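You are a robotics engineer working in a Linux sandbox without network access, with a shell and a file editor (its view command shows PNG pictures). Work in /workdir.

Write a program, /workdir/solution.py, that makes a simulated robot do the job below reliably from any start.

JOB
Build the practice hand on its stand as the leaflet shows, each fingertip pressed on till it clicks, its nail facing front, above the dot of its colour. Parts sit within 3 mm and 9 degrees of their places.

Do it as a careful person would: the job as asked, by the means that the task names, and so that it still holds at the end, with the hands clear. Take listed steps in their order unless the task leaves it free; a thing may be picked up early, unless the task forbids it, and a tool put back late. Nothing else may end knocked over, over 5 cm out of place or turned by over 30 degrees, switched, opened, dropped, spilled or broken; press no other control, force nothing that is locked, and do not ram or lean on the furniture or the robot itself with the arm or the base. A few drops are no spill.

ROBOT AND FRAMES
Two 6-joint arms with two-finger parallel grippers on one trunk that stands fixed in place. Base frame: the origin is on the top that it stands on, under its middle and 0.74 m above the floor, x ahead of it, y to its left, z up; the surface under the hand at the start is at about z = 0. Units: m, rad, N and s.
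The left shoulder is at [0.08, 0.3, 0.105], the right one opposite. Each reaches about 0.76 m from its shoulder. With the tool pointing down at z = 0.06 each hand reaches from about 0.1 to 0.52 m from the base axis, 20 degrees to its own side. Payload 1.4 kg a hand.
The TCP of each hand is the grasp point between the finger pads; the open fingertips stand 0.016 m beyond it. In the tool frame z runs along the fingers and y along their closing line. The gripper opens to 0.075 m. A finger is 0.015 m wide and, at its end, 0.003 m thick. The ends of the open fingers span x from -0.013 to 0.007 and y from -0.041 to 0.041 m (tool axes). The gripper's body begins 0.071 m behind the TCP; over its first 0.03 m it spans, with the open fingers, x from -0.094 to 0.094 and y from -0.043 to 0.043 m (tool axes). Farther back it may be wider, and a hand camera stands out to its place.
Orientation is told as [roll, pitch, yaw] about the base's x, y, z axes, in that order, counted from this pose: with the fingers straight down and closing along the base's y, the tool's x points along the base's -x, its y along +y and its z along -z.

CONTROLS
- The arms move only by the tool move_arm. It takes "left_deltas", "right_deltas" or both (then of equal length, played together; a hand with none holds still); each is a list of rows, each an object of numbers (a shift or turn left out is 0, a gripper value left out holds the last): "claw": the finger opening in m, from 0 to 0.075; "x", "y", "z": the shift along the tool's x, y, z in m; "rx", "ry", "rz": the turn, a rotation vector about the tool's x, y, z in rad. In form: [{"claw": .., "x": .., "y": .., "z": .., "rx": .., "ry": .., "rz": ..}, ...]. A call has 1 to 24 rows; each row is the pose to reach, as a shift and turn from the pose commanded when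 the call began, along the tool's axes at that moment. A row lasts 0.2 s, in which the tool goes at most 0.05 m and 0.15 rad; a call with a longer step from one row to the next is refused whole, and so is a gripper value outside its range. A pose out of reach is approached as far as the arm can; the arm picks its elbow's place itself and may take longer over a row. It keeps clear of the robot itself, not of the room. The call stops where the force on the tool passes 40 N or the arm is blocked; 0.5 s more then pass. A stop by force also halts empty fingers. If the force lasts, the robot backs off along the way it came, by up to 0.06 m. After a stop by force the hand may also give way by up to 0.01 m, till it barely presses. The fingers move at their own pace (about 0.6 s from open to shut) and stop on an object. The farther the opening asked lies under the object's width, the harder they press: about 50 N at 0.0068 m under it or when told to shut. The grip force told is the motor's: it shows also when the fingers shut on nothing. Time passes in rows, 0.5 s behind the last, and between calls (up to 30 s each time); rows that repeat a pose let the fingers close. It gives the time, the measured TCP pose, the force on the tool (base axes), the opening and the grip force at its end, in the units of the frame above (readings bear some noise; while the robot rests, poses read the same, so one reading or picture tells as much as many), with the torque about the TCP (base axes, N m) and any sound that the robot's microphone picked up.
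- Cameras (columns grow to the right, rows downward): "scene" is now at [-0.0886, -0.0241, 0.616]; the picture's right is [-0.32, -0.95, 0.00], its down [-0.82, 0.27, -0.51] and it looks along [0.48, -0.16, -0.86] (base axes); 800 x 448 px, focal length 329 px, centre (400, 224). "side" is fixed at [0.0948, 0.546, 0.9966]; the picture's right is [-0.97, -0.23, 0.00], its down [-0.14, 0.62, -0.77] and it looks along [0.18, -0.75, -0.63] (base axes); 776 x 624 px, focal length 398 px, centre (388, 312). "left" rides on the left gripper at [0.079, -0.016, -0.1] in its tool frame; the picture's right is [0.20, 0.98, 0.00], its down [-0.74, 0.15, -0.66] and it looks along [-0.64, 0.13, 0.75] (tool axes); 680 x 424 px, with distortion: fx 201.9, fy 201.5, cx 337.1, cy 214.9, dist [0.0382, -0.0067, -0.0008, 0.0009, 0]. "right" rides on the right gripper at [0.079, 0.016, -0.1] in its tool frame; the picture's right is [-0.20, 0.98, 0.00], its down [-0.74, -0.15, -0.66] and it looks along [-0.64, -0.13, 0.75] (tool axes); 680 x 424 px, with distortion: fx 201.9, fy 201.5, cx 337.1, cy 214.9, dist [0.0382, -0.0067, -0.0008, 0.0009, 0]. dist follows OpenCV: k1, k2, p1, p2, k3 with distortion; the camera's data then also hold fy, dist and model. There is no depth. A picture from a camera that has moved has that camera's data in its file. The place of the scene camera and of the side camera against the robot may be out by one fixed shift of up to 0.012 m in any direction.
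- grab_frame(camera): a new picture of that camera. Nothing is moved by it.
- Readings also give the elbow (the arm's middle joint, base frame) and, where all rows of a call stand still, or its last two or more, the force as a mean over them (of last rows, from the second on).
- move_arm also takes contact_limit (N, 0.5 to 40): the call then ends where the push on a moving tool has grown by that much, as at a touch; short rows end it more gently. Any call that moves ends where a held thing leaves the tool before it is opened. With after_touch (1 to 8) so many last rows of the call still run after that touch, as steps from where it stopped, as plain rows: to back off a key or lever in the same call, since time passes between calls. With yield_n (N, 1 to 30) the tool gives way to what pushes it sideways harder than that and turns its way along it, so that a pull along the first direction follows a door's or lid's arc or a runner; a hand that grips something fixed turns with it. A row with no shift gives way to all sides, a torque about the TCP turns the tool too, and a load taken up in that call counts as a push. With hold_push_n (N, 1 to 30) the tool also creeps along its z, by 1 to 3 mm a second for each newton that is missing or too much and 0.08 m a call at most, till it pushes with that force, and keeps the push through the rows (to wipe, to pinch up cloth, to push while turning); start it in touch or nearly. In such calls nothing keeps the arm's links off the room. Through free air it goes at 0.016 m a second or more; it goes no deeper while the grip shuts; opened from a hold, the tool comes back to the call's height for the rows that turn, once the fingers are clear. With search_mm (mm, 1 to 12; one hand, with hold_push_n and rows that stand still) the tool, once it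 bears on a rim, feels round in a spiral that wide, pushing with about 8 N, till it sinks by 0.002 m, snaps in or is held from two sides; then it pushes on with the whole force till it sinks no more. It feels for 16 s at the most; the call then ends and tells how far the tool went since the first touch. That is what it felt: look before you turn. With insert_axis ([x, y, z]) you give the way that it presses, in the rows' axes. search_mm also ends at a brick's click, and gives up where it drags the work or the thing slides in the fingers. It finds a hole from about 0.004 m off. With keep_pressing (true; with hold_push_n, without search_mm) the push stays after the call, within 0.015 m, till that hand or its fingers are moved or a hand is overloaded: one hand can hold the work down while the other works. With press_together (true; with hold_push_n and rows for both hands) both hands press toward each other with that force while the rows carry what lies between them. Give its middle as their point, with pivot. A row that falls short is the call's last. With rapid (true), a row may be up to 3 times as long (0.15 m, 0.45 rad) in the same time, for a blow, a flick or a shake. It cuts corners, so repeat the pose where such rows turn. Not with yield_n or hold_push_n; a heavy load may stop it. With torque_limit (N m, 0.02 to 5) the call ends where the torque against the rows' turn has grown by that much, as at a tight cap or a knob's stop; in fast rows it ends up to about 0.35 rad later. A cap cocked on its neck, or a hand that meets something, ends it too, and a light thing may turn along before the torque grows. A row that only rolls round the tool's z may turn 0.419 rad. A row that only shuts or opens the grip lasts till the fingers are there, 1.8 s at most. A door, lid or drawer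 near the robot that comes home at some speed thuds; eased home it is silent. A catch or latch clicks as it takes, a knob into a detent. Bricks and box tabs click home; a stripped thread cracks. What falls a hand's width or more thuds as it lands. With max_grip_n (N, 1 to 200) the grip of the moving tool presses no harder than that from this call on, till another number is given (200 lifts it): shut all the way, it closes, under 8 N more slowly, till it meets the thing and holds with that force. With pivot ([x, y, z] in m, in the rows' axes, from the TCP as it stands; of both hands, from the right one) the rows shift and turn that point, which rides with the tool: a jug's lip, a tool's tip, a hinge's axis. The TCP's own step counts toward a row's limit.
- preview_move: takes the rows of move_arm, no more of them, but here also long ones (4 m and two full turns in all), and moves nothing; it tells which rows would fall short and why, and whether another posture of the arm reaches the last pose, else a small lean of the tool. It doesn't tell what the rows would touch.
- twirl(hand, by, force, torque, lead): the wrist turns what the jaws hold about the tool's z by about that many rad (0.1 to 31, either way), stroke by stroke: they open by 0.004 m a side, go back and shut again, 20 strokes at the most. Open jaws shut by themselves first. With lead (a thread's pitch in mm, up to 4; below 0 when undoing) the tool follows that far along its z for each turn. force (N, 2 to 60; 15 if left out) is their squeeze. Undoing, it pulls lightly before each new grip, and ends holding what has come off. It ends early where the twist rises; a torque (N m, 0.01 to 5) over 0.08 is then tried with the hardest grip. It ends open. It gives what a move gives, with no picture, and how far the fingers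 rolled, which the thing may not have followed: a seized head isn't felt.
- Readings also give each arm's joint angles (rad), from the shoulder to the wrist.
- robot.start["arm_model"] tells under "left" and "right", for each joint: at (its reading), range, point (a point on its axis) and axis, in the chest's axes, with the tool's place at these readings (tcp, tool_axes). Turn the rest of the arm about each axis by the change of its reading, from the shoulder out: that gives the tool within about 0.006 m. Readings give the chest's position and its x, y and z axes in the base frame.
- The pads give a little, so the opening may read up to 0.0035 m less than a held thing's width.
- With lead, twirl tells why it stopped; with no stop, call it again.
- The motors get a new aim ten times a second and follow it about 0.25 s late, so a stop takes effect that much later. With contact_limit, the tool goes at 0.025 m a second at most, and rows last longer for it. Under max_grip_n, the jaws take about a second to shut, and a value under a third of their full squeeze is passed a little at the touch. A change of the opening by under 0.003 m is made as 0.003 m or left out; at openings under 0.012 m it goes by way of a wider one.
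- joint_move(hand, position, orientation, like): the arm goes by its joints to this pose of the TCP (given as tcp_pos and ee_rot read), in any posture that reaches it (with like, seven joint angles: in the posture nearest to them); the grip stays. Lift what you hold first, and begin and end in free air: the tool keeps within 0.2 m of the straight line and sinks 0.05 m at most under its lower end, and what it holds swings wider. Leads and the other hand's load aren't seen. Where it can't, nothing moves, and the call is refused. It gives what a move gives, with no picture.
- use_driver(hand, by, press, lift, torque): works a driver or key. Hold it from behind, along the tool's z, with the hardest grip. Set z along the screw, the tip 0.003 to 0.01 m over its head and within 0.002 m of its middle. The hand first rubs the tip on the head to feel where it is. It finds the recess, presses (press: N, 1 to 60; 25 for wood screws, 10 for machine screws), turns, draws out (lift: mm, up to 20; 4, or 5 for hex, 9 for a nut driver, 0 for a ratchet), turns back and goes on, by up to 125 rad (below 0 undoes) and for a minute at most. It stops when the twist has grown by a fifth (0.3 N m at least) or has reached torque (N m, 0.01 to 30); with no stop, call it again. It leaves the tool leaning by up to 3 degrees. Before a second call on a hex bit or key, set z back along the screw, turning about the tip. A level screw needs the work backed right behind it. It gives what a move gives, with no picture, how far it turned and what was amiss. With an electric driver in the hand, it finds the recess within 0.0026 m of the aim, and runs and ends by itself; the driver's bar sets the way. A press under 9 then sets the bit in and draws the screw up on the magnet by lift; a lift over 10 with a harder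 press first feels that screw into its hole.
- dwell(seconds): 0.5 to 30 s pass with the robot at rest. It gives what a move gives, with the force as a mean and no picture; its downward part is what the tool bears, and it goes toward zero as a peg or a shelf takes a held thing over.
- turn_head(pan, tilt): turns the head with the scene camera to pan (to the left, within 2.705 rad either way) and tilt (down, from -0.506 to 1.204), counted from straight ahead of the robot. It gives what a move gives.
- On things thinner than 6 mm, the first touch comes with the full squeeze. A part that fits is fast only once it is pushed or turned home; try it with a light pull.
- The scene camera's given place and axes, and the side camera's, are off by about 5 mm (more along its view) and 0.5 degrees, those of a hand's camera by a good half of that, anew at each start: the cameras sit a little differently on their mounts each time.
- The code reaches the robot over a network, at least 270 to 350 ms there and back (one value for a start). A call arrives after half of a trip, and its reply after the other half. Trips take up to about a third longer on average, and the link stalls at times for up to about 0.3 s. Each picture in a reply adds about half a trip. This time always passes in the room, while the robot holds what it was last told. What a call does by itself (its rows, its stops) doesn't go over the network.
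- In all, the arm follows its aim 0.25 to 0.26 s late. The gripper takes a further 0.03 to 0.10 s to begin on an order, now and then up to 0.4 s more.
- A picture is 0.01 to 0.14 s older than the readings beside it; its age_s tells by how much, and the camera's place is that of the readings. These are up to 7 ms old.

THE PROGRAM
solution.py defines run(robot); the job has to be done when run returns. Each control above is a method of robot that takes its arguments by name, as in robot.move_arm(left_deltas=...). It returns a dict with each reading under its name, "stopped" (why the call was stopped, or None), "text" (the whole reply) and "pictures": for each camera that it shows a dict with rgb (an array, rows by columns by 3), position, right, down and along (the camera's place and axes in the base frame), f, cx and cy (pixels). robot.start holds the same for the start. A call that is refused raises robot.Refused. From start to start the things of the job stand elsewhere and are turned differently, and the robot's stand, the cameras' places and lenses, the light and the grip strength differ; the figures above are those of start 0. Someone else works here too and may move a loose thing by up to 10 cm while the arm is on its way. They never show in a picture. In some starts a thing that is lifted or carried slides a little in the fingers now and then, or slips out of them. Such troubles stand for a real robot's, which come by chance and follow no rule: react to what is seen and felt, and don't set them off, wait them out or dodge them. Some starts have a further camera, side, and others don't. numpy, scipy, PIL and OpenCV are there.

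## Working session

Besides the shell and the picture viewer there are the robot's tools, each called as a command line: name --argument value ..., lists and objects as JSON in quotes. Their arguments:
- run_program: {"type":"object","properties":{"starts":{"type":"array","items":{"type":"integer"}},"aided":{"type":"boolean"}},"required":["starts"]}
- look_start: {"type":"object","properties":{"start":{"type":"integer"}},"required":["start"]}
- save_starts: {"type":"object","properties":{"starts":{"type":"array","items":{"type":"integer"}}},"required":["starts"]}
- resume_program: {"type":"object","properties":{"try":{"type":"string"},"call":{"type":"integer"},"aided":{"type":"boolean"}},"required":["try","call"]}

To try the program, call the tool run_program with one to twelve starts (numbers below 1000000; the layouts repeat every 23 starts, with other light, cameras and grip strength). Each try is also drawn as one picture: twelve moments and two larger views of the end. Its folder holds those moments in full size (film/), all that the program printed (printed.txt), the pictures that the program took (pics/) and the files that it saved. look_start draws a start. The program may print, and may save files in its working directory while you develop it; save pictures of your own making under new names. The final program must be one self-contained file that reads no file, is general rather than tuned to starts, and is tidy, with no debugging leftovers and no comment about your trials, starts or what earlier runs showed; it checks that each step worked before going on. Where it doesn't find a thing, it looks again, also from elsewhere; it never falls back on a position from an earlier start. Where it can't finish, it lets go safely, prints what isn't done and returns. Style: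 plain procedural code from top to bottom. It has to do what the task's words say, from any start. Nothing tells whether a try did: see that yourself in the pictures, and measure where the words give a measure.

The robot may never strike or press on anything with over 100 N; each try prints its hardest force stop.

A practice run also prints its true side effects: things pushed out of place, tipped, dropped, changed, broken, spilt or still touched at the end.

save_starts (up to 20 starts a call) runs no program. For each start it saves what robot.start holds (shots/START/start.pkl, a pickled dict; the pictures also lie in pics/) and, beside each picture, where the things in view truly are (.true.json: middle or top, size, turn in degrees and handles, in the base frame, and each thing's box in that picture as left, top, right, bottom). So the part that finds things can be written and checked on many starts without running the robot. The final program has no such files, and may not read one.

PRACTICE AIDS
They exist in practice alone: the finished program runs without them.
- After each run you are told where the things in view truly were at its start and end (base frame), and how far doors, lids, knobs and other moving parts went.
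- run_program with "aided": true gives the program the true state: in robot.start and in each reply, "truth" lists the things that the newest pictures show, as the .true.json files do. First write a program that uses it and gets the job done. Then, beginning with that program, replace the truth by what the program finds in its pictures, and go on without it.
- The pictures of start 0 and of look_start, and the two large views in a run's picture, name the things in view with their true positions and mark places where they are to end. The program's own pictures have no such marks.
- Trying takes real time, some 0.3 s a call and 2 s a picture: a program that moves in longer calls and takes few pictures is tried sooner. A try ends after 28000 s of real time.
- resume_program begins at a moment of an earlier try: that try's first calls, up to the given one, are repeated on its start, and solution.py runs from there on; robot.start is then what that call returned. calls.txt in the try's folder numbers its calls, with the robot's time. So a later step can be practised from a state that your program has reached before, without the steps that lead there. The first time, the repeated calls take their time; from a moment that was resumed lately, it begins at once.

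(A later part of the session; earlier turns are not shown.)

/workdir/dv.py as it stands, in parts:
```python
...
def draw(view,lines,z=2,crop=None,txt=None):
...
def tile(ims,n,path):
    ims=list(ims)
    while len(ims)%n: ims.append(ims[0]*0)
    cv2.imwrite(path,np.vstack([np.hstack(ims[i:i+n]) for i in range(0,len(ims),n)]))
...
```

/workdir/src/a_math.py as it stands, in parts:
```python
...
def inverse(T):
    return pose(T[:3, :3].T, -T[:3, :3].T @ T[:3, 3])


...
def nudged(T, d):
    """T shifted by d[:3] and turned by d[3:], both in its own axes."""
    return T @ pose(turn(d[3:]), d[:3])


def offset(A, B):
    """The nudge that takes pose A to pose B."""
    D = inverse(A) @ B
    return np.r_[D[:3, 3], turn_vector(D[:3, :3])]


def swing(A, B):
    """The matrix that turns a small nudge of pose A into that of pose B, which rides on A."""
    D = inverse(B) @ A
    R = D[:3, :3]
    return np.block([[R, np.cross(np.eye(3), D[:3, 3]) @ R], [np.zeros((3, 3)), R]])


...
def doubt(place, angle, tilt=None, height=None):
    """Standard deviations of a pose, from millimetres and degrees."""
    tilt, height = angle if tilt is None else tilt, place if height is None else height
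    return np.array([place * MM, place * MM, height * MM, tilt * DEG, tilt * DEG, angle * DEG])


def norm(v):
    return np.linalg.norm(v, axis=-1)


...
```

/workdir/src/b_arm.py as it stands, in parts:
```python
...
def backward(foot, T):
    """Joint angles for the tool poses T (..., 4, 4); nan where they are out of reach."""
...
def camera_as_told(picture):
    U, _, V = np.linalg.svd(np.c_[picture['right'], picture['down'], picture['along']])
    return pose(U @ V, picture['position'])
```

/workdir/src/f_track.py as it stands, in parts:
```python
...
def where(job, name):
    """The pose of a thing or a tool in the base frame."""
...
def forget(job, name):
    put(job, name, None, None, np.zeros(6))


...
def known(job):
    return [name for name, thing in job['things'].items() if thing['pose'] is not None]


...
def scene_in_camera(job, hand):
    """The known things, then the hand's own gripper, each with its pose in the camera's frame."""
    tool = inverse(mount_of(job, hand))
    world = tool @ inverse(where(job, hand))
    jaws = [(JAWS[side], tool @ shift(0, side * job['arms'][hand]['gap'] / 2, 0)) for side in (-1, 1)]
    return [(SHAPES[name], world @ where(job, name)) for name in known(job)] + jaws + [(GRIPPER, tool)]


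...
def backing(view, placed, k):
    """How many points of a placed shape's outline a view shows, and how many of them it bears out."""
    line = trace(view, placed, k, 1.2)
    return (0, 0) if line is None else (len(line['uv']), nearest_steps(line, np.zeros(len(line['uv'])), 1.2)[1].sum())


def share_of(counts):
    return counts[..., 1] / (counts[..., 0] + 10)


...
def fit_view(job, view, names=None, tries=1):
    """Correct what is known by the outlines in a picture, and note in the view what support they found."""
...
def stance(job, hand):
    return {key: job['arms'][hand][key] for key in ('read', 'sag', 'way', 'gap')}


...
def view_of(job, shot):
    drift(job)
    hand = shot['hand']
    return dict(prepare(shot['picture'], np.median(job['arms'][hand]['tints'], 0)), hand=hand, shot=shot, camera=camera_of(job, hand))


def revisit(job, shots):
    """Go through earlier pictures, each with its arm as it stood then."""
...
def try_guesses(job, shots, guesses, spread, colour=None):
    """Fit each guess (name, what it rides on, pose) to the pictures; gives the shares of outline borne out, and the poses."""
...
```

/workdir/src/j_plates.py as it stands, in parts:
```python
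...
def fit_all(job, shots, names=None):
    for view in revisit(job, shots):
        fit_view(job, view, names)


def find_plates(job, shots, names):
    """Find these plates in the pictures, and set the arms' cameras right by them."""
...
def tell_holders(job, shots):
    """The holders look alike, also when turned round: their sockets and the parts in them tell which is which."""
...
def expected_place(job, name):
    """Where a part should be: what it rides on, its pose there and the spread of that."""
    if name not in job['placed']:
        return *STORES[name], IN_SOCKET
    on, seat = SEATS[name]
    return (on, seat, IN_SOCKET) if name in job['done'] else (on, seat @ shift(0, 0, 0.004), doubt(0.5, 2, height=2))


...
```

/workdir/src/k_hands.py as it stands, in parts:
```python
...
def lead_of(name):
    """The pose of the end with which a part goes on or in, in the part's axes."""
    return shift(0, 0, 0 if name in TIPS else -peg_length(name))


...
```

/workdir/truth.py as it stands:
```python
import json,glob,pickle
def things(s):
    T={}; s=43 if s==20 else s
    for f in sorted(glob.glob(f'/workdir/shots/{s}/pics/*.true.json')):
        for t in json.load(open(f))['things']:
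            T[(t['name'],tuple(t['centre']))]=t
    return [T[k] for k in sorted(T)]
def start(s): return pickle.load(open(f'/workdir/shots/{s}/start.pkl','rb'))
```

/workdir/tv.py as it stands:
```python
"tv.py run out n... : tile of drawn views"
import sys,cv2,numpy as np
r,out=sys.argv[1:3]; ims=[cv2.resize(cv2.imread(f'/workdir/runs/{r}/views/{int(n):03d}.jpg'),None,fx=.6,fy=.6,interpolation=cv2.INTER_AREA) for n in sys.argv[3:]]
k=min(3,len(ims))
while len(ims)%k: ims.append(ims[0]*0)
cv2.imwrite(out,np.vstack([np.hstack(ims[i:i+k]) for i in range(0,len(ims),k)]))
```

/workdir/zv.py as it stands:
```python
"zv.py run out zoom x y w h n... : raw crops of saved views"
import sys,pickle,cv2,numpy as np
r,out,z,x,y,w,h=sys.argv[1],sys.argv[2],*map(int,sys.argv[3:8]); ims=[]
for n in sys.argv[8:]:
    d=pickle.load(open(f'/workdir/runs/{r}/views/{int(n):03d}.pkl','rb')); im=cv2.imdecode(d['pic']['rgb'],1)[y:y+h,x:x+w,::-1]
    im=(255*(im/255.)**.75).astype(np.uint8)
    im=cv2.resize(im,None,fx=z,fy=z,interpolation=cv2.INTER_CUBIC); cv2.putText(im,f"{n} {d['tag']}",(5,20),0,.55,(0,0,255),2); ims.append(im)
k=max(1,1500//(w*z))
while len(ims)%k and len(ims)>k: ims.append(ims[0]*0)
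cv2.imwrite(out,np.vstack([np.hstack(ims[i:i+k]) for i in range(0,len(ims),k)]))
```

```bash
cd /workdir; cat rp.py; sed -n 1,93p src/j_plates.py; ls runs/030_start1/pics | wc -l; ls runs/030_start1/pics | sed -n 290,300p; grep -n grab runs/030_start1/calls.txt | awk '$1+0>415 && $1+0<480' | cut -d: -f1 | tr '\n' ' '
```

```text
"replay of the saved surveys"
import sys; sys.path.insert(0,'/workdir')
exec(open('/workdir/dv.py').read())
import truth as TR
RUN={s:f'/workdir/runs/{23 if s<3 else 24 if s<13 else 26:03d}_start{43 if s==20 else s}' for s in range(23)}
class Replay:
    Refused=Exception
    def __init__(r,s): r.raw=pickle.load(open(RUN[s]+'/survey.pkl','rb')); r.start=r.raw[0]['reading']
    def grab_frame(r,camera): return dict(pictures={camera:r.now['pic']})
    def dwell(r,seconds): return r.now['reading']
    def at(r,job,k): r.now=r.raw[k]; job['arms'][r.now['hand']]['way']=r.now['way']; note(job,r.now['reading']); return r.now['hand']


# ---------------------------------------------------------------- maps of the table

def level_grid(middle, half, step, z):
    t = np.arange(-half, half + step / 2, step)
    return np.stack(np.broadcast_arrays(middle[0] + t, middle[1] + t[:, None], z), -1)


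def add_known(job, view):
    """Note in a view how far the known things are at each pixel, and which colour they have there."""
    h, w = view['valid'].shape
    uv = np.stack(np.meshgrid(np.arange(0.5, w, 2), np.arange(0.5, h, 2)), -1)
    depth, colour, _ = cast_all(scene_in_camera(job, view['hand']), rays_at(view, uv.reshape(-1, 2)))
    depth, colour = (cv2.resize(x.reshape(uv.shape[:2]).astype(np.float32), (w, h), interpolation=cv2.INTER_NEAREST) for x in (depth.clip(0, 9), colour))
    view.update(colour=colour, free=np.where(grown(colour == DARK, 6) | (view['valid'] < 3), np.float32(0), depth))


def grown(mask, by):
    return cv2.dilate(mask.astype(np.uint8), cv2.getStructuringElement(cv2.MORPH_ELLIPSE, (2 * by + 1,) * 2)) > 0


def seen_at(view, points, image):
    """The values of an image where points of the base frame show in a view; nan where they are hidden."""
    local = carry(inverse(view['camera']), points)
    uv = pixels(view, local).clip(-9, 9999)
    return np.where((sample(view['free'], uv) > local[..., 2] - 0.004) & (local[..., 2] > 0.02), sample(image, uv), np.float32('nan'))


def patch_mean(layer, step, x, y, a, b):
    """For each cell of a map, the mean over a patch of half sides a, b that lies at x, y from it."""
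    x, y, a, b = (round(value / step) for value in (x, y, a, b))
    return cv2.warpAffine(cv2.blur(layer, (2 * a + 1, 2 * b + 1)), np.float32([[1, 0, -x], [0, 1, -y]]), layer.shape)


def best_places(grid, layers, pattern, angles, count):
    """Slide and turn a pattern over maps on a grid; gives its best places as (score, pose)."""
    n, step, scores = len(grid), grid[0, 1, 0] - grid[0, 0, 0], []
    for angle in angles:
        M = cv2.getRotationMatrix2D(((n - 1) / 2,) * 2, angle, 1)
        score = pattern([cv2.warpAffine(layer, M, (n, n)) for layer in layers], step)
        scores.append(cv2.warpAffine(score, M, (n, n), flags=cv2.WARP_INVERSE_MAP | cv2.INTER_LINEAR))
    best, places = np.max(scores, 0), []
    for _ in range(count):
        at = np.unravel_index(best.argmax(), best.shape)
        places.append((best[at], pose(turn(EZ * DEG * angles[np.argmax([score[at] for score in scores])]), grid[at])))
        best[norm(grid - grid[at]) < 0.12] = -np.inf
    return places


# ---------------------------------------------------------------- finding the leaflet, the stand and the holders

def dots_pattern(layers, step):
    return np.mean([patch_mean(layer, step, x * MM, -36 * MM, 0.004, 0.004) for layer, (x, _, _) in zip(layers, SOCKETS.values())], 0)


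def holder_pattern(layers, step):
    """Four straight edges that are darker on their inner side, and nothing but grey and skin between them."""
    light, shown, foreign = layers
    score = -1.5 * patch_mean(foreign, step, 0, 0, 0.09, 0.11)
    for axis, out, along in ((1, 0.105, 0.11), (0, 0.125, 0.09)):
        rise, askew = (np.roll(light, -1, k) - np.roll(light, 1, k) for k in (axis, 1 - axis))
        sure = np.roll(shown, -1, axis) * np.roll(shown, 1, axis) > 0.99
        for side in (-1, 1):
            edge = np.where(sure, ramp(side * rise - 2 * abs(askew), 0.02, 0.1), np.float32(0.2))
            edge = cv2.dilate(edge, np.ones((1, 5) if axis else (5, 1), np.uint8))
            score += patch_mean(edge, step, *((side * out, 0, 0, along) if axis else (0, side * out, along, 0))) / 4
    return score


def sight_plates(job, view):
    """Places at which a view seems to show a holder or a row of dots, with the names that they could have."""
    add_known(job, view)
    grid = level_grid(view['camera'][:3, 3], 0.56, 0.004, PLATES['stand'] * MM)
    dots = [np.nan_to_num(seen_at(view, grid, view['like'][colour]), nan=0.1) for colour, _ in TIPS.values()]
    stands = best_places(grid, dots, dots_pattern, range(0, 360, 6), 2)
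    grid = grid * [1, 1, 0.4]
    light = view['like'][WHITE] / 4
    foreign = np.max([ramp(light, -0.2, -0.1), ramp(light, -1.0, -1.2), ramp(view['depth'], 0.15, 0.25)], 0) * ~grown(view['like'][SKIN] > 0.3, 1)
    layers = [np.nan_to_num(seen_at(view, grid, image)) for image in (light, np.ones_like(light), foreign)]
    holders = best_places(grid, layers, holder_pattern, range(0, 180, 4), 3)
    sightings = [(score, T, HOLDERS) for score, T in holders]
    for score, T in stands:
        drawn_palm = seen_at(view, carry(T, on_leaflet(np.linspace((-25, 43), (45, 43), 15) * MM)), view['like'][SKIN])
        sightings.append((score, T, ('stand', 'leaflet') if np.nan_to_num(drawn_palm).mean() > 0.3 else ('stand',)))
    return [dict(score=score, pose=T, names=names, local=carry(inverse(view['camera']), T[:3, 3])) for score, T, names in sightings if score > 0.4]


def agreed(sightings, name, taken):
    """The sightings of a plate that agree best on one place which is not taken yet."""
    sightings = [each for each in sightings if name in each['names'] and all(norm(each['pose'][:2, 3] - T[:2, 3]) > 0.11 for T in taken)]
    fold, groups = 2 if name in HOLDERS else 1, []
    for lead in sightings:
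440
491_right.png
494_right.json
494_right.png
497_right.json
497_right.png
503_right.json
503_right.png
505_right.json
505_right.png
507_right.json
507_right.png
418 424 426 428 430 433 435 438 440 442 444 447 449 455 457 459 462 466 469 478 
```

```bash
cd /workdir; export OMP_NUM_THREADS=1 OPENBLAS_NUM_THREADS=1; cat > rs.py <<'E'
"shots from a run's pics"
exec(open('/workdir/t16.py').read().split("if __name__")[0])
def shots_of(run,lo,hi,job):
    grabs=[int(l.split()[0]) for l in open(f'runs/{run}/calls.txt') if 'grab_frame' in l]
    files=sorted(glob.glob(f'runs/{run}/pics/*.png')); files=[f for f in files if not os.path.basename(f).startswith('000')]
    assert len(files)==len(grabs),(len(files),len(grabs))
    out=[]
    for c,f in zip(grabs,files):
        if lo<=c<=hi:
            p=json.load(open(f[:-3]+'json')); p['rgb']=cv2.imread(f)[:,:,::-1].copy(); h=f.split('_')[-1][:-4]
            read=backward(FOOT[h],camera_as_told(p)@inverse(MOUNT[h]))
            out.append(dict(hand=h,picture=p,stance=dict(read=read,sag=sag(read),way=np.zeros(6),gap=job['arms'][h]['gap'])))
    return out
def show(job,shots,path,n=3,z=1,crop=None):
    ims=[]
    for v in revisit(job,shots):
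        fork=dict(job,**deepcopy({k:job[k] for k in('arms','things','cov')})); fit_view(fork,v); ims.append(draw(v,v['lines'],z,crop,' '.join('%s %.0f'%(k[:3],100*l['support']) for k,l in v['lines'].items() if k in PLATES)))
    tile(ims,n,path)
E
cat > t22.py <<'E'
exec(open('/workdir/rs.py').read())
for run,v,lo in (('030_start1',109,419),('030_start0',100,456),('030_start3',103,465)):
    job=pickle.load(open(f'runs/{run}/views/{v:03d}.pkl','rb'))['state']
    shots=shots_of(run,lo,lo+60,job)[:14]; old={n:where(job,n) for n in known(job)}
    for n in known(job): forget(job,n)
    find_plates(job,shots[:12],list(PLATES)); tell_holders(job,shots[:12])
    for n in PLATES: print(run,n,offset(old[n],where(job,n))[[0,1,5]])
    for name in SEATS: put(job, name, *expected_place(job, name))
    fit_all(job,shots)
    order=known(job); C=[]
    for view in revisit(job,shots):
        placed=scene_in_camera(job,view['hand']); C.append([backing(view,placed,order.index(n)) for n in SEATS])
    C=np.array(C); print(share_of(C.sum(0))); print(share_of(C[12:].sum(0)))
    for n in PLATES: print(run,n,offset(old[n],where(job,n))[[0,1,5]])
E
python t22.py
```

```text
030_start1 leaflet [-0.042 -0.34   1.589]
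030_start1 stand [ 0.338 -0.075 -1.542]
030_start1 finger holder [ 0.001 -0.001 -0.002]
030_start1 palm holder [ 0.002  0.001 -0.001]
[0.094 0.    0.    0.055 0.04  0.038 0.033 0.008 0.688 0.652 0.677 0.657]
[0.001 0.    0.    0.012 0.041 0.023 0.022 0.001 0.665 0.562 0.68  0.   ]
030_start1 leaflet [-0.042 -0.34   1.589]
030_start1 stand [ 0.339 -0.075 -1.546]
030_start1 finger holder [ 0.001 -0.001 -0.003]
030_start1 palm holder [ 0.002  0.    -0.002]
030_start0 leaflet [-0.044 -0.316 -3.13 ]
030_start0 stand [-0.063 -0.322  3.085]
030_start0 finger holder [ 0.001  0.001 -0.001]
030_start0 palm holder [-0.001  0.002 -0.002]
[0.154 0.005 0.    0.06  0.088 0.026 0.027 0.    0.622 0.663 0.573 0.65 ]
[0.069 0.036 0.    0.    0.    0.    0.    0.    0.374 0.614 0.192 0.515]
030_start0 leaflet [-0.044 -0.317 -3.109]
030_start0 stand [-0.064 -0.322  3.085]
030_start0 finger holder [0.    0.001 0.001]
030_start0 palm holder [-0.     0.002 -0.001]
030_start3 leaflet [-0.015 -0.257  2.537]
030_start3 stand [ 0.123 -0.227 -2.573]
030_start3 finger holder [ 0.002 -0.002 -0.004]
030_start3 palm holder [0.    0.    0.001]
[0.16  0.003 0.    0.082 0.078 0.026 0.026 0.    0.649 0.002 0.    0.677]
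[0.043 0.011 0.    0.055 0.074 0.016 0.015 0.    0.272 0.028 0.    0.   ]
030_start3 leaflet [-0.015 -0.257  2.539]
030_start3 stand [ 0.123 -0.226 -2.572]
030_start3 finger holder [ 0.001 -0.002 -0.006]
030_start3 palm holder [ 0.001 -0.     0.   ]
```

```bash
cd /workdir; sed -n 1,62p runs/030_start4/log.txt | cut -c1-135 | grep -v 'trim 0'| sed -n 6,60p
```

```text
PLAN wrist L t-60 p90 plie > R t-40 p90 SEAT 7.9 cpu 47 call 95
  look 1 grasp? sta 93 palh 92 wri 86 pal 78 
  look 2 grasp? sta 91 palh 98 wri 87 pal 78 
  look 3 grasp wri 70 pal 84 
  look 4 grasp wri 66 pal 77 | -1.0 -0.0 0.0 0.6 11.9 -4.9
   grasped F -2 -1 1 gap 55.9 of 55.5
  look 5 lift? palh 95 wri 66 pal 74 | 0.1 -0.3 -0.0 -7.4 -3.5 1.0
  look 6 carry_over? leae 31 sta 83 palh 78 wri 73 pal 82 | -0.0 -0.1 0.0 -3.6 1.3 1.0
  look 7 carry_over? leae 37 sta 90 palh 80 wri 74 pal 85 | -0.0 -0.0 0.0 -0.7 0.5 0.5
  look 8 set_down leae 42 palh 65 wri 69 pal 80 | 0.0 0.0 0.0 -0.6 -0.4 0.1
    trim 4 -1.0 -2.4 0.5 -17.4 -2.3 0.2
  look 9 let_go? leae 38 palh 54 wri 84 pal 72 
RESULT wrist plie False -0.6 0.6 0.7 19.7 -6.2 -23.6 cpu 48 call 124
PLAN wrist R t-40 p90 SEAT 2.3 cpu 48 call 124
  look 10 grasp? leae 38 sta 51 palh 85 wri 72 pal 77 rinf 73 
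  look 11 grasp? leae 37 sta 66 palh 50 wri 72 pal 65 rinf 68 
    trim 1 0.5 -0.2 1.3 4.4 -1.0 -8.4
  look 12 grasp leae 45 palh 76 wri 73 pal 73 rinf 70 
  look 13 grasp leae 46 palh 71 wri 79 pal 71 rinf 70 | -0.4 -0.4 0.1 -5.8 7.0 5.0
   grasped F 0 1 0 gap 55.3 of 55.0
  look 14 lift? leae 38 sta 71 palh 69 wri 78 pal 67 rinf 73 | -1.3 -1.3 0.4 -32.1 29.3 -2.5
  look 15 carry_over? leae 54 sta 94 wri 78 | 0.2 -0.3 0.3 -7.6 -4.5 -0.3
  look 16 carry_over? leae 58 sta 95 wri 80 | -0.1 -0.1 0.2 -3.5 1.0 -0.5
  look 17 land leae 52 sta 97 wri 80 | -0.1 -0.1 0.2 -3.2 2.5 -0.2
    trim 3 -0.1 0.4 -0.5 0.8 -13.1 21.2
  look 18 land leae 43 sta 96 wri 81 | -0.1 -0.1 0.1 -1.9 1.3 -0.1
   land 0.0 0.0 : -0.6 -1.0 0.9 -10.6 -13.3 20.2 F -2 1 2 gap 55.3
  look 19 insert? leae 46 sta 97 wri 82 | -0.1 -0.1 0.1 -1.6 1.9 -0.1
  look 20 land leae 48 sta 98 wri 82 | 0.0 -0.0 0.1 -1.0 -0.3 0.1
    trim 4 0.9 0.8 -1.6 -3.8 -17.8 20.5
  look 21 land leae 34 sta 86 wri 82 | -0.0 -0.0 0.0 -0.8 0.0 -0.0
    trim 1 0.2 0.1 0.7 -7.1 -9.0 17.4
   land -0.0 0.0 : -0.0 -1.3 1.0 -17.2 -16.3 14.2 F -3 1 1 gap 55.3
  look 22 insert? leae 46 sta 97 wri 82 | -0.0 -0.0 0.0 -0.7 0.1 -0.1
  look 23 land leae 51 sta 97 wri 82 | -0.0 -0.0 0.0 -0.6 0.1 -0.0
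    trim 4 0.7 0.0 -0.1 -3.2 2.2 -9.4
  look 24 land leae 48 sta 97 wri 81 | -0.0 -0.0 0.0 -0.2 0.2 -0.1
   land 0.0 -0.4 : -0.7 -2.4 -0.2 -16.6 -3.2 -12.9 F -1 0 -0 gap 55.3
  look 25 insert? leae 51 sta 98 wri 83 | 0.0 -0.0 0.0 -0.3 -0.1 -0.1
  look 26 land leae 53 sta 98 wri 82 | -0.0 -0.0 0.0 -0.1 0.2 -0.2
    trim 1 -0.0 -0.0 -0.3 -10.9 -5.9 3.3
  look 27 land leae 52 sta 96 wri 82 | -0.0 -0.0 0.0 -0.2 0.0 -0.1
    trim 1 0.2 0.2 -0.6 -2.5 -3.3 3.4
   land 0.3 0.4 : -1.2 -1.2 1.3 -19.7 -2.6 -2.3 F -5 1 4 gap 55.3
  look 28 insert? leae 53 sta 96 wri 81 | -0.0 -0.0 0.0 -0.1 -0.0 -0.1
  look 29 land leae 53 sta 96 wri 81 | -0.0 -0.0 0.0 -0.1 0.0 -0.1
    trim 3 0.1 -0.4 -0.8 7.9 3.9 -7.2
  look 30 land leae 50 sta 98 wri 81 | -0.0 -0.0 0.0 -0.1 0.0 -0.0
    trim 1 0.0 -0.3 -0.8 9.7 6.8 -4.3
   land -0.7 -0.1 : -2.4 -2.0 1.0 -4.1 10.0 -6.5 F -4 0 2 gap 55.3
  look 31 insert? leae 47 sta 97 wri 79 | 0.0 -0.0 0.0 -0.2 -0.2 -0.0
  look 32 land leae 53 sta 98 wri 79 | 0.0 -0.0 0.0 -0.2 -0.1 -0.1
```

```bash
cd /workdir; python zv.py 030_start4 v/b.png 2 215 60 250 220 14 18 19; python tv.py 030_start4 v/c.png 14 18 19; python -c "
import cv2,numpy as np
a=cv2.imread('v/b.png');b=cv2.imread('v/c.png');cv2.imwrite('v/a.png',np.vstack([a[:,:1500],b[:,:1500]]))"
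```

```text
(no output)
```

View /workdir/v/a.png

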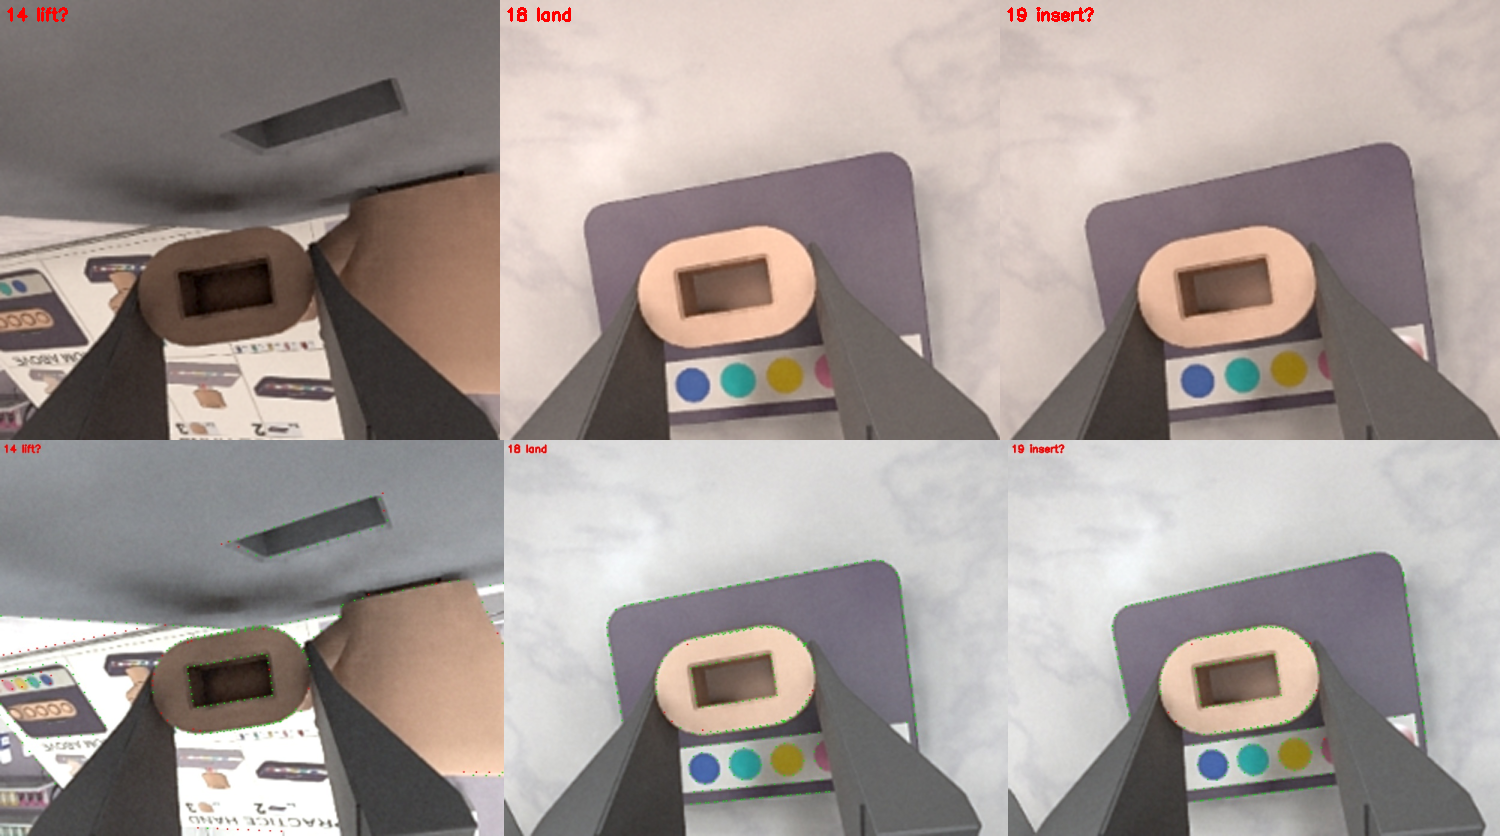

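```bash
cd /workdir; n=$(grep -n -m1 'PLAN wrist R t55' runs/030_start4/log.txt | cut -d: -f1); sed -n "$n,+150p" runs/030_start4/log.txt | cut -c1-135 | grep -v 'trim\|look.* land\|insert?' | head -36; sed -n "$n,+150p" runs/030_start4/log.txt | grep 'look.*\(land\|insert?\)' | head -9 | cut -c1-120
```

```text
PLAN wrist R t55 p-90 SEAT 2.2 cpu 152 call 662
  look 106 grasp? palh 70 wri 60 pal 82 
  look 107 grasp? palh 67 wri 55 pal 74 
  look 108 grasp palh 66 wri 46 pal 72 
  look 109 grasp palh 65 wri 47 pal 67 | -0.7 0.2 0.6 -3.8 1.1 -9.6
   grasped F -1 -2 -0 gap 55.2 of 55.0
  look 110 lift? palh 66 wri 48 pal 74 | 0.1 0.1 0.2 -4.2 -2.8 -9.4
  look 111 carry_over? leae 44 sta 87 wri 47 | -0.0 -0.0 0.0 0.5 0.6 -4.0
  look 112 carry_over? leae 43 sta 90 wri 47 | -0.0 -0.0 -0.0 1.0 0.4 -1.6
   land 0.0 0.0 : 0.2 -0.8 -0.5 0.2 -2.3 22.2 F 2 -1 1 gap 55.2
   search wrist False
   land -0.0 0.0 : -0.8 -7.3 3.7 -53.6 -34.4 12.8 F 2 -1 3 gap 54.7
   search wrist True
   land 0.0 -0.4 : 1.7 -1.5 -1.1 4.5 -9.9 -76.6 F -2 4 0 gap 54.7
   land 0.3 0.4 : 1.0 -1.4 -0.4 -34.4 -31.8 74.0 F 0 -1 2 gap 54.7
   search wrist False
   land -0.7 -0.1 : -0.1 -1.4 -1.0 -2.5 15.8 -52.8 F -1 2 2 gap 54.7
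   search wrist False
   land 0.7 -0.4 : 0.5 -1.5 -0.5 15.2 4.6 -60.2 F -0 1 1 gap 54.7
   search wrist False
   land -0.2 0.9 : -0.0 -1.0 -0.2 -58.9 -28.4 110.2 F -2 2 2 gap 54.7
   search wrist True
   land -0.5 -0.9 : 1.6 -2.3 -0.8 18.9 -26.0 -134.1 F -1 -2 1 gap 54.7
   search wrist False
   land 1.0 0.4 : -4.1 -1.0 -0.1 -10.2 14.8 25.7 F -1 1 3 gap 54.7
   search wrist False
   land -1.0 0.4 : 9.9 -2.6 -1.0 29.6 -133.8 -177.6 F -2 3 1 gap 54.7
   land 0.5 -1.1 : -4.1 -0.7 2.9 -41.7 -16.7 131.0 F -0 -2 10 gap 54.7
   search wrist False
   land 0.4 1.2 : -0.3 -0.1 -2.7 22.1 16.5 -156.3 F -1 2 -1 gap 54.7
   push 8.3 2N : 6.8 -2.3 14.1 -21.5 -71.0 -30.1 F -1 5 17 gap 54.7
   push wiggle 1.5 : 8.2 -3.0 14.8 -22.9 -65.4 -21.5 F -1 6 14 gap 54.7
   search wrist False
TROUBLE RuntimeError('the wrist does not go in') work:83>build:59>move_part:70>move_part:41>insert:160 cpu 166 call 845
  look 151 lift? leae 30 sta 44 palh 95 wri 45 pal 67 | -0.1 0.4 -0.1 3.8 -0.1 1.6
   search wrist False
  look 113 land leae 36 sta 79 wri 44 | -0.0 -0.1 0.0 -1.5 0.1 -0.4
  look 114 land leae 41 sta 76 wri 44 | -0.0 -0.0 -0.0 0.1 0.2 0.5
  look 115 insert? leae 37 sta 84 wri 44 | 0.0 -0.0 0.0 -0.3 0.1 -0.5
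  look 116 land leae 41 sta 88 wri 44 | 0.0 -0.0 0.0 -0.5 0.0 -1.0
  look 117 land leae 44 sta 83 wri 9 | -0.0 -0.0 0.0 0.0 -0.0 0.0
  look 118 insert? leae 44 sta 83 wri 6 | -0.0 -0.0 0.0 0.0 -0.0 0.0
  look 119 insert? leae 44 sta 89 wri 54 | 0.0 -0.3 -0.0 -2.0 -0.5 3.2
  look 120 land leae 44 sta 89 wri 54 | -0.0 -0.0 0.0 0.3 -0.5 2.7
  look 121 land leae 35 sta 62 wri 51 | -0.0 0.1 0.0 1.8 -0.3 3.2
```

```bash
cd /workdir; python tv.py 030_start4 v/a.png 106 109 112 114 117 119
```

```text
(no output)
```

View /workdir/v/a.png

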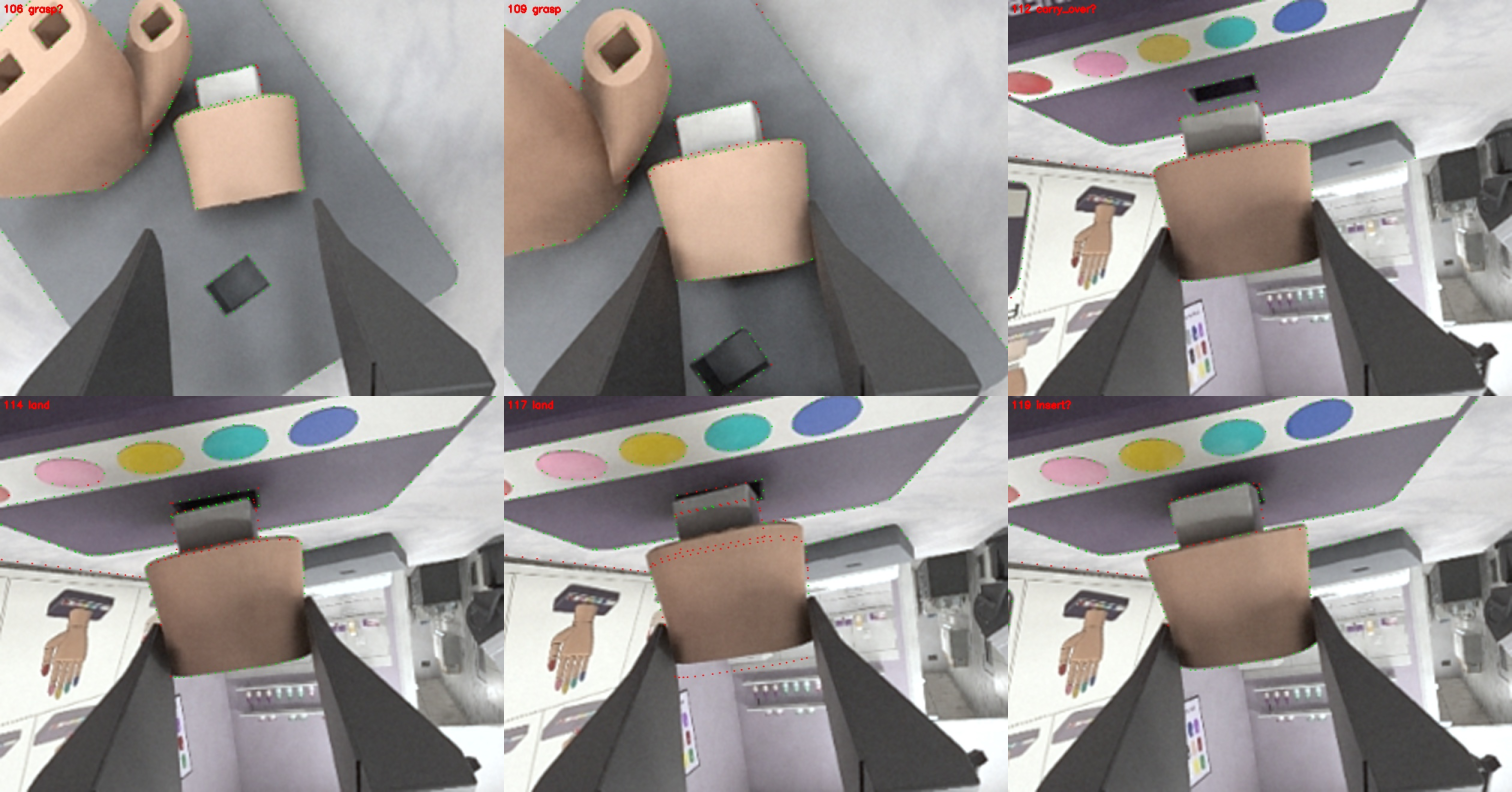

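```bash
cd /workdir; export OMP_NUM_THREADS=1 OPENBLAS_NUM_THREADS=1; cat >> rs.py <<'E'
def load_view(run,n,key='state'):
    d=pickle.load(open(f'runs/{run}/views/{n:03d}.pkl','rb')); job=d[key]; p=dict(d['pic'],rgb=cv2.imdecode(d['pic']['rgb'],1))
    return job,d['hand'],dict(hand=d['hand'],picture=p,stance=stance(job,d['hand']))
E
cat > t23.py <<'E'
exec(open('/workdir/rs.py').read())
for n in (18,106,112,117,119):
    job,h,shot=load_view('030_start4',n); name='wrist'; thing=job['things'][name]
    spread = swing(where(job, h), where(job, name)) * np.array([3, 0.5, 3, 20, 150, 20]) * MM if thing['on']==h else np.diag(doubt(3,12))
    nudges = job['random'].normal(size=(16, 6)) @ spread.T * (np.arange(16) > 0)[:, None]
    v=view_of(job,shot); c=np.array(backing(v,scene_in_camera(job,h),known(job).index(name))); t=time.time()
    shares, poses = try_guesses(job, [shot], [(name, thing['on'], nudged(thing['pose'], d)) for d in nudges], .4*norm(spread))
    print(n,'now %.2f'%share_of(c),c,'%.1fs'%(time.time()-t),'first %.2f'%shares[0])
    for k in np.argsort(-shares)[:5]: print('   %.2f'%shares[k],offset(thing['pose']@lead_of(name),poses[k]@lead_of(name))*1e3)
E
python t23.py; sed -n '/def edge_profiles/,/^def pixel_slopes/p' src/c_sight.py
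```

```text
18 now 0.82 [141.    124.077] 0.7s first 0.76
   0.76 [  0.059  -0.708   0.58  -13.757  -3.598   6.025]
   0.76 [  0.78   -1.256   0.119 -23.799 -14.631  -2.711]
   0.76 [ -0.197  -0.576   0.451 -11.2     2.418  -0.189]
   0.75 [ 0.44   0.094  0.468  1.021 -8.356 14.338]
   0.75 [ -0.162  -0.817   0.535 -15.207   0.039  -0.768]
106 now 0.61 [129.     84.138] 0.6s first 0.56
   0.56 [-0.736  0.739  1.062  7.706  0.317 -3.007]
   0.56 [ 0.189  0.752 -1.093 13.478 -0.842 -0.228]
   0.56 [-0.001  0.1    0.034  0.644  0.184 -4.51 ]
   0.55 [-0.644  0.819  1.571 -0.492  0.245 13.556]
   0.55 [ 0.31   1.213  0.494 17.102 -0.998  0.192]
112 now 0.49 [110.     58.334] 0.7s first 0.43
   0.44 [ -0.487  -0.777   0.438 -45.153  16.88   41.385]
   0.44 [ -0.03   -0.349   0.203 -27.038  -2.468 -10.342]
   0.43 [ -0.068  -0.367   0.048  -2.307   1.313 -10.461]
   0.43 [ -0.553  -0.766   0.247 -31.561  10.768  -6.931]
   0.43 [  0.168   0.017   0.682 -62.663  -4.495  27.964]
117 now 0.12 [111.     14.801] 0.7s first 0.46
   0.47 [ 0.051  0.973 -4.707 -0.169 -0.154 -9.   ]
   0.46 [-0.852  0.994 -4.927 17.206 12.466 -6.256]
   0.46 [-0.086  1.064 -4.675  0.179  0.43   1.776]
   0.45 [ 0.554  1.588 -4.719  2.092 -7.198  3.473]
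   0.45 [-0.362  2.495 -5.253 41.25   0.474 20.872]
119 now 0.53 [96.    55.945] 0.7s first 0.49
   0.49 [ 0.031 -0.12   0.005  0.574 -1.537  2.152]
   0.49 [ 0.297  0.017 -0.133  6.254 -5.015 -9.98 ]
   0.48 [ 0.082  0.364 -0.08   2.026 -0.623 31.222]
   0.47 [ -0.296  -0.736   0.127 -13.549  -1.731 -28.045]
   0.47 [ 0.055  0.445 -0.099  7.055  1.284 18.629]
def edge_profiles(view, line, reach):
    """For each outline point, the steps of colour along its normal: their places (px) and how well they suit."""
    steps = np.arange(-reach - 3, reach + 3.25, 0.5)
    uv = line['uv'][:, None] + steps[:, None] * line['normal'][:, None]
    aside = line['normal'][:, None, ::-1] * [0.8, -0.8]
    colour = sum(sample(view['rgb'], uv + k * aside) for k in (-1, 0, 1)) / 3
    like = np.zeros(uv.shape[:2], np.float32)
    for c in np.unique(line['inner']):
        like[line['inner'] == c] = sample(view['like'][c], uv[line['inner'] == c])
    inner, outer = (like[:, :-12] + like[:, 2:-10]) / 2, (like[:, 10:-2] + like[:, 12:]) / 2
    change = unit(colour[:, 10:-2] - colour[:, 2:-10])
    slope = colour[:, 2:] - colour[:, :-2]
    before, here, after = [(slope[:, k:slope.shape[1] - 10 + k] * change).sum(-1) for k in (4, 5, 6)]
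    strength = norm(slope)
    peak = (strength[:, 5:-5] >= strength[:, 4:-6]) & (strength[:, 5:-5] > strength[:, 6:-4])
    fine = np.clip((after - before) / np.maximum(2 * (2 * here - before - after), 1e-6), -1, 1)
    any_step = 0.3 * ((line['inner'] == STEEL) & (line['outer'] != SKIN))[:, None]
    suit = peak * np.clip(inner - outer, any_step, 1) * np.clip(here / 0.04, 0, 1)
    best = np.argsort(-suit, 1)[:, :3]
    return np.take_along_axis(steps[6:-6] + 0.5 * fine, best, 1), np.take_along_axis(suit, best, 1)


def pixel_slopes(view, T, line):
```

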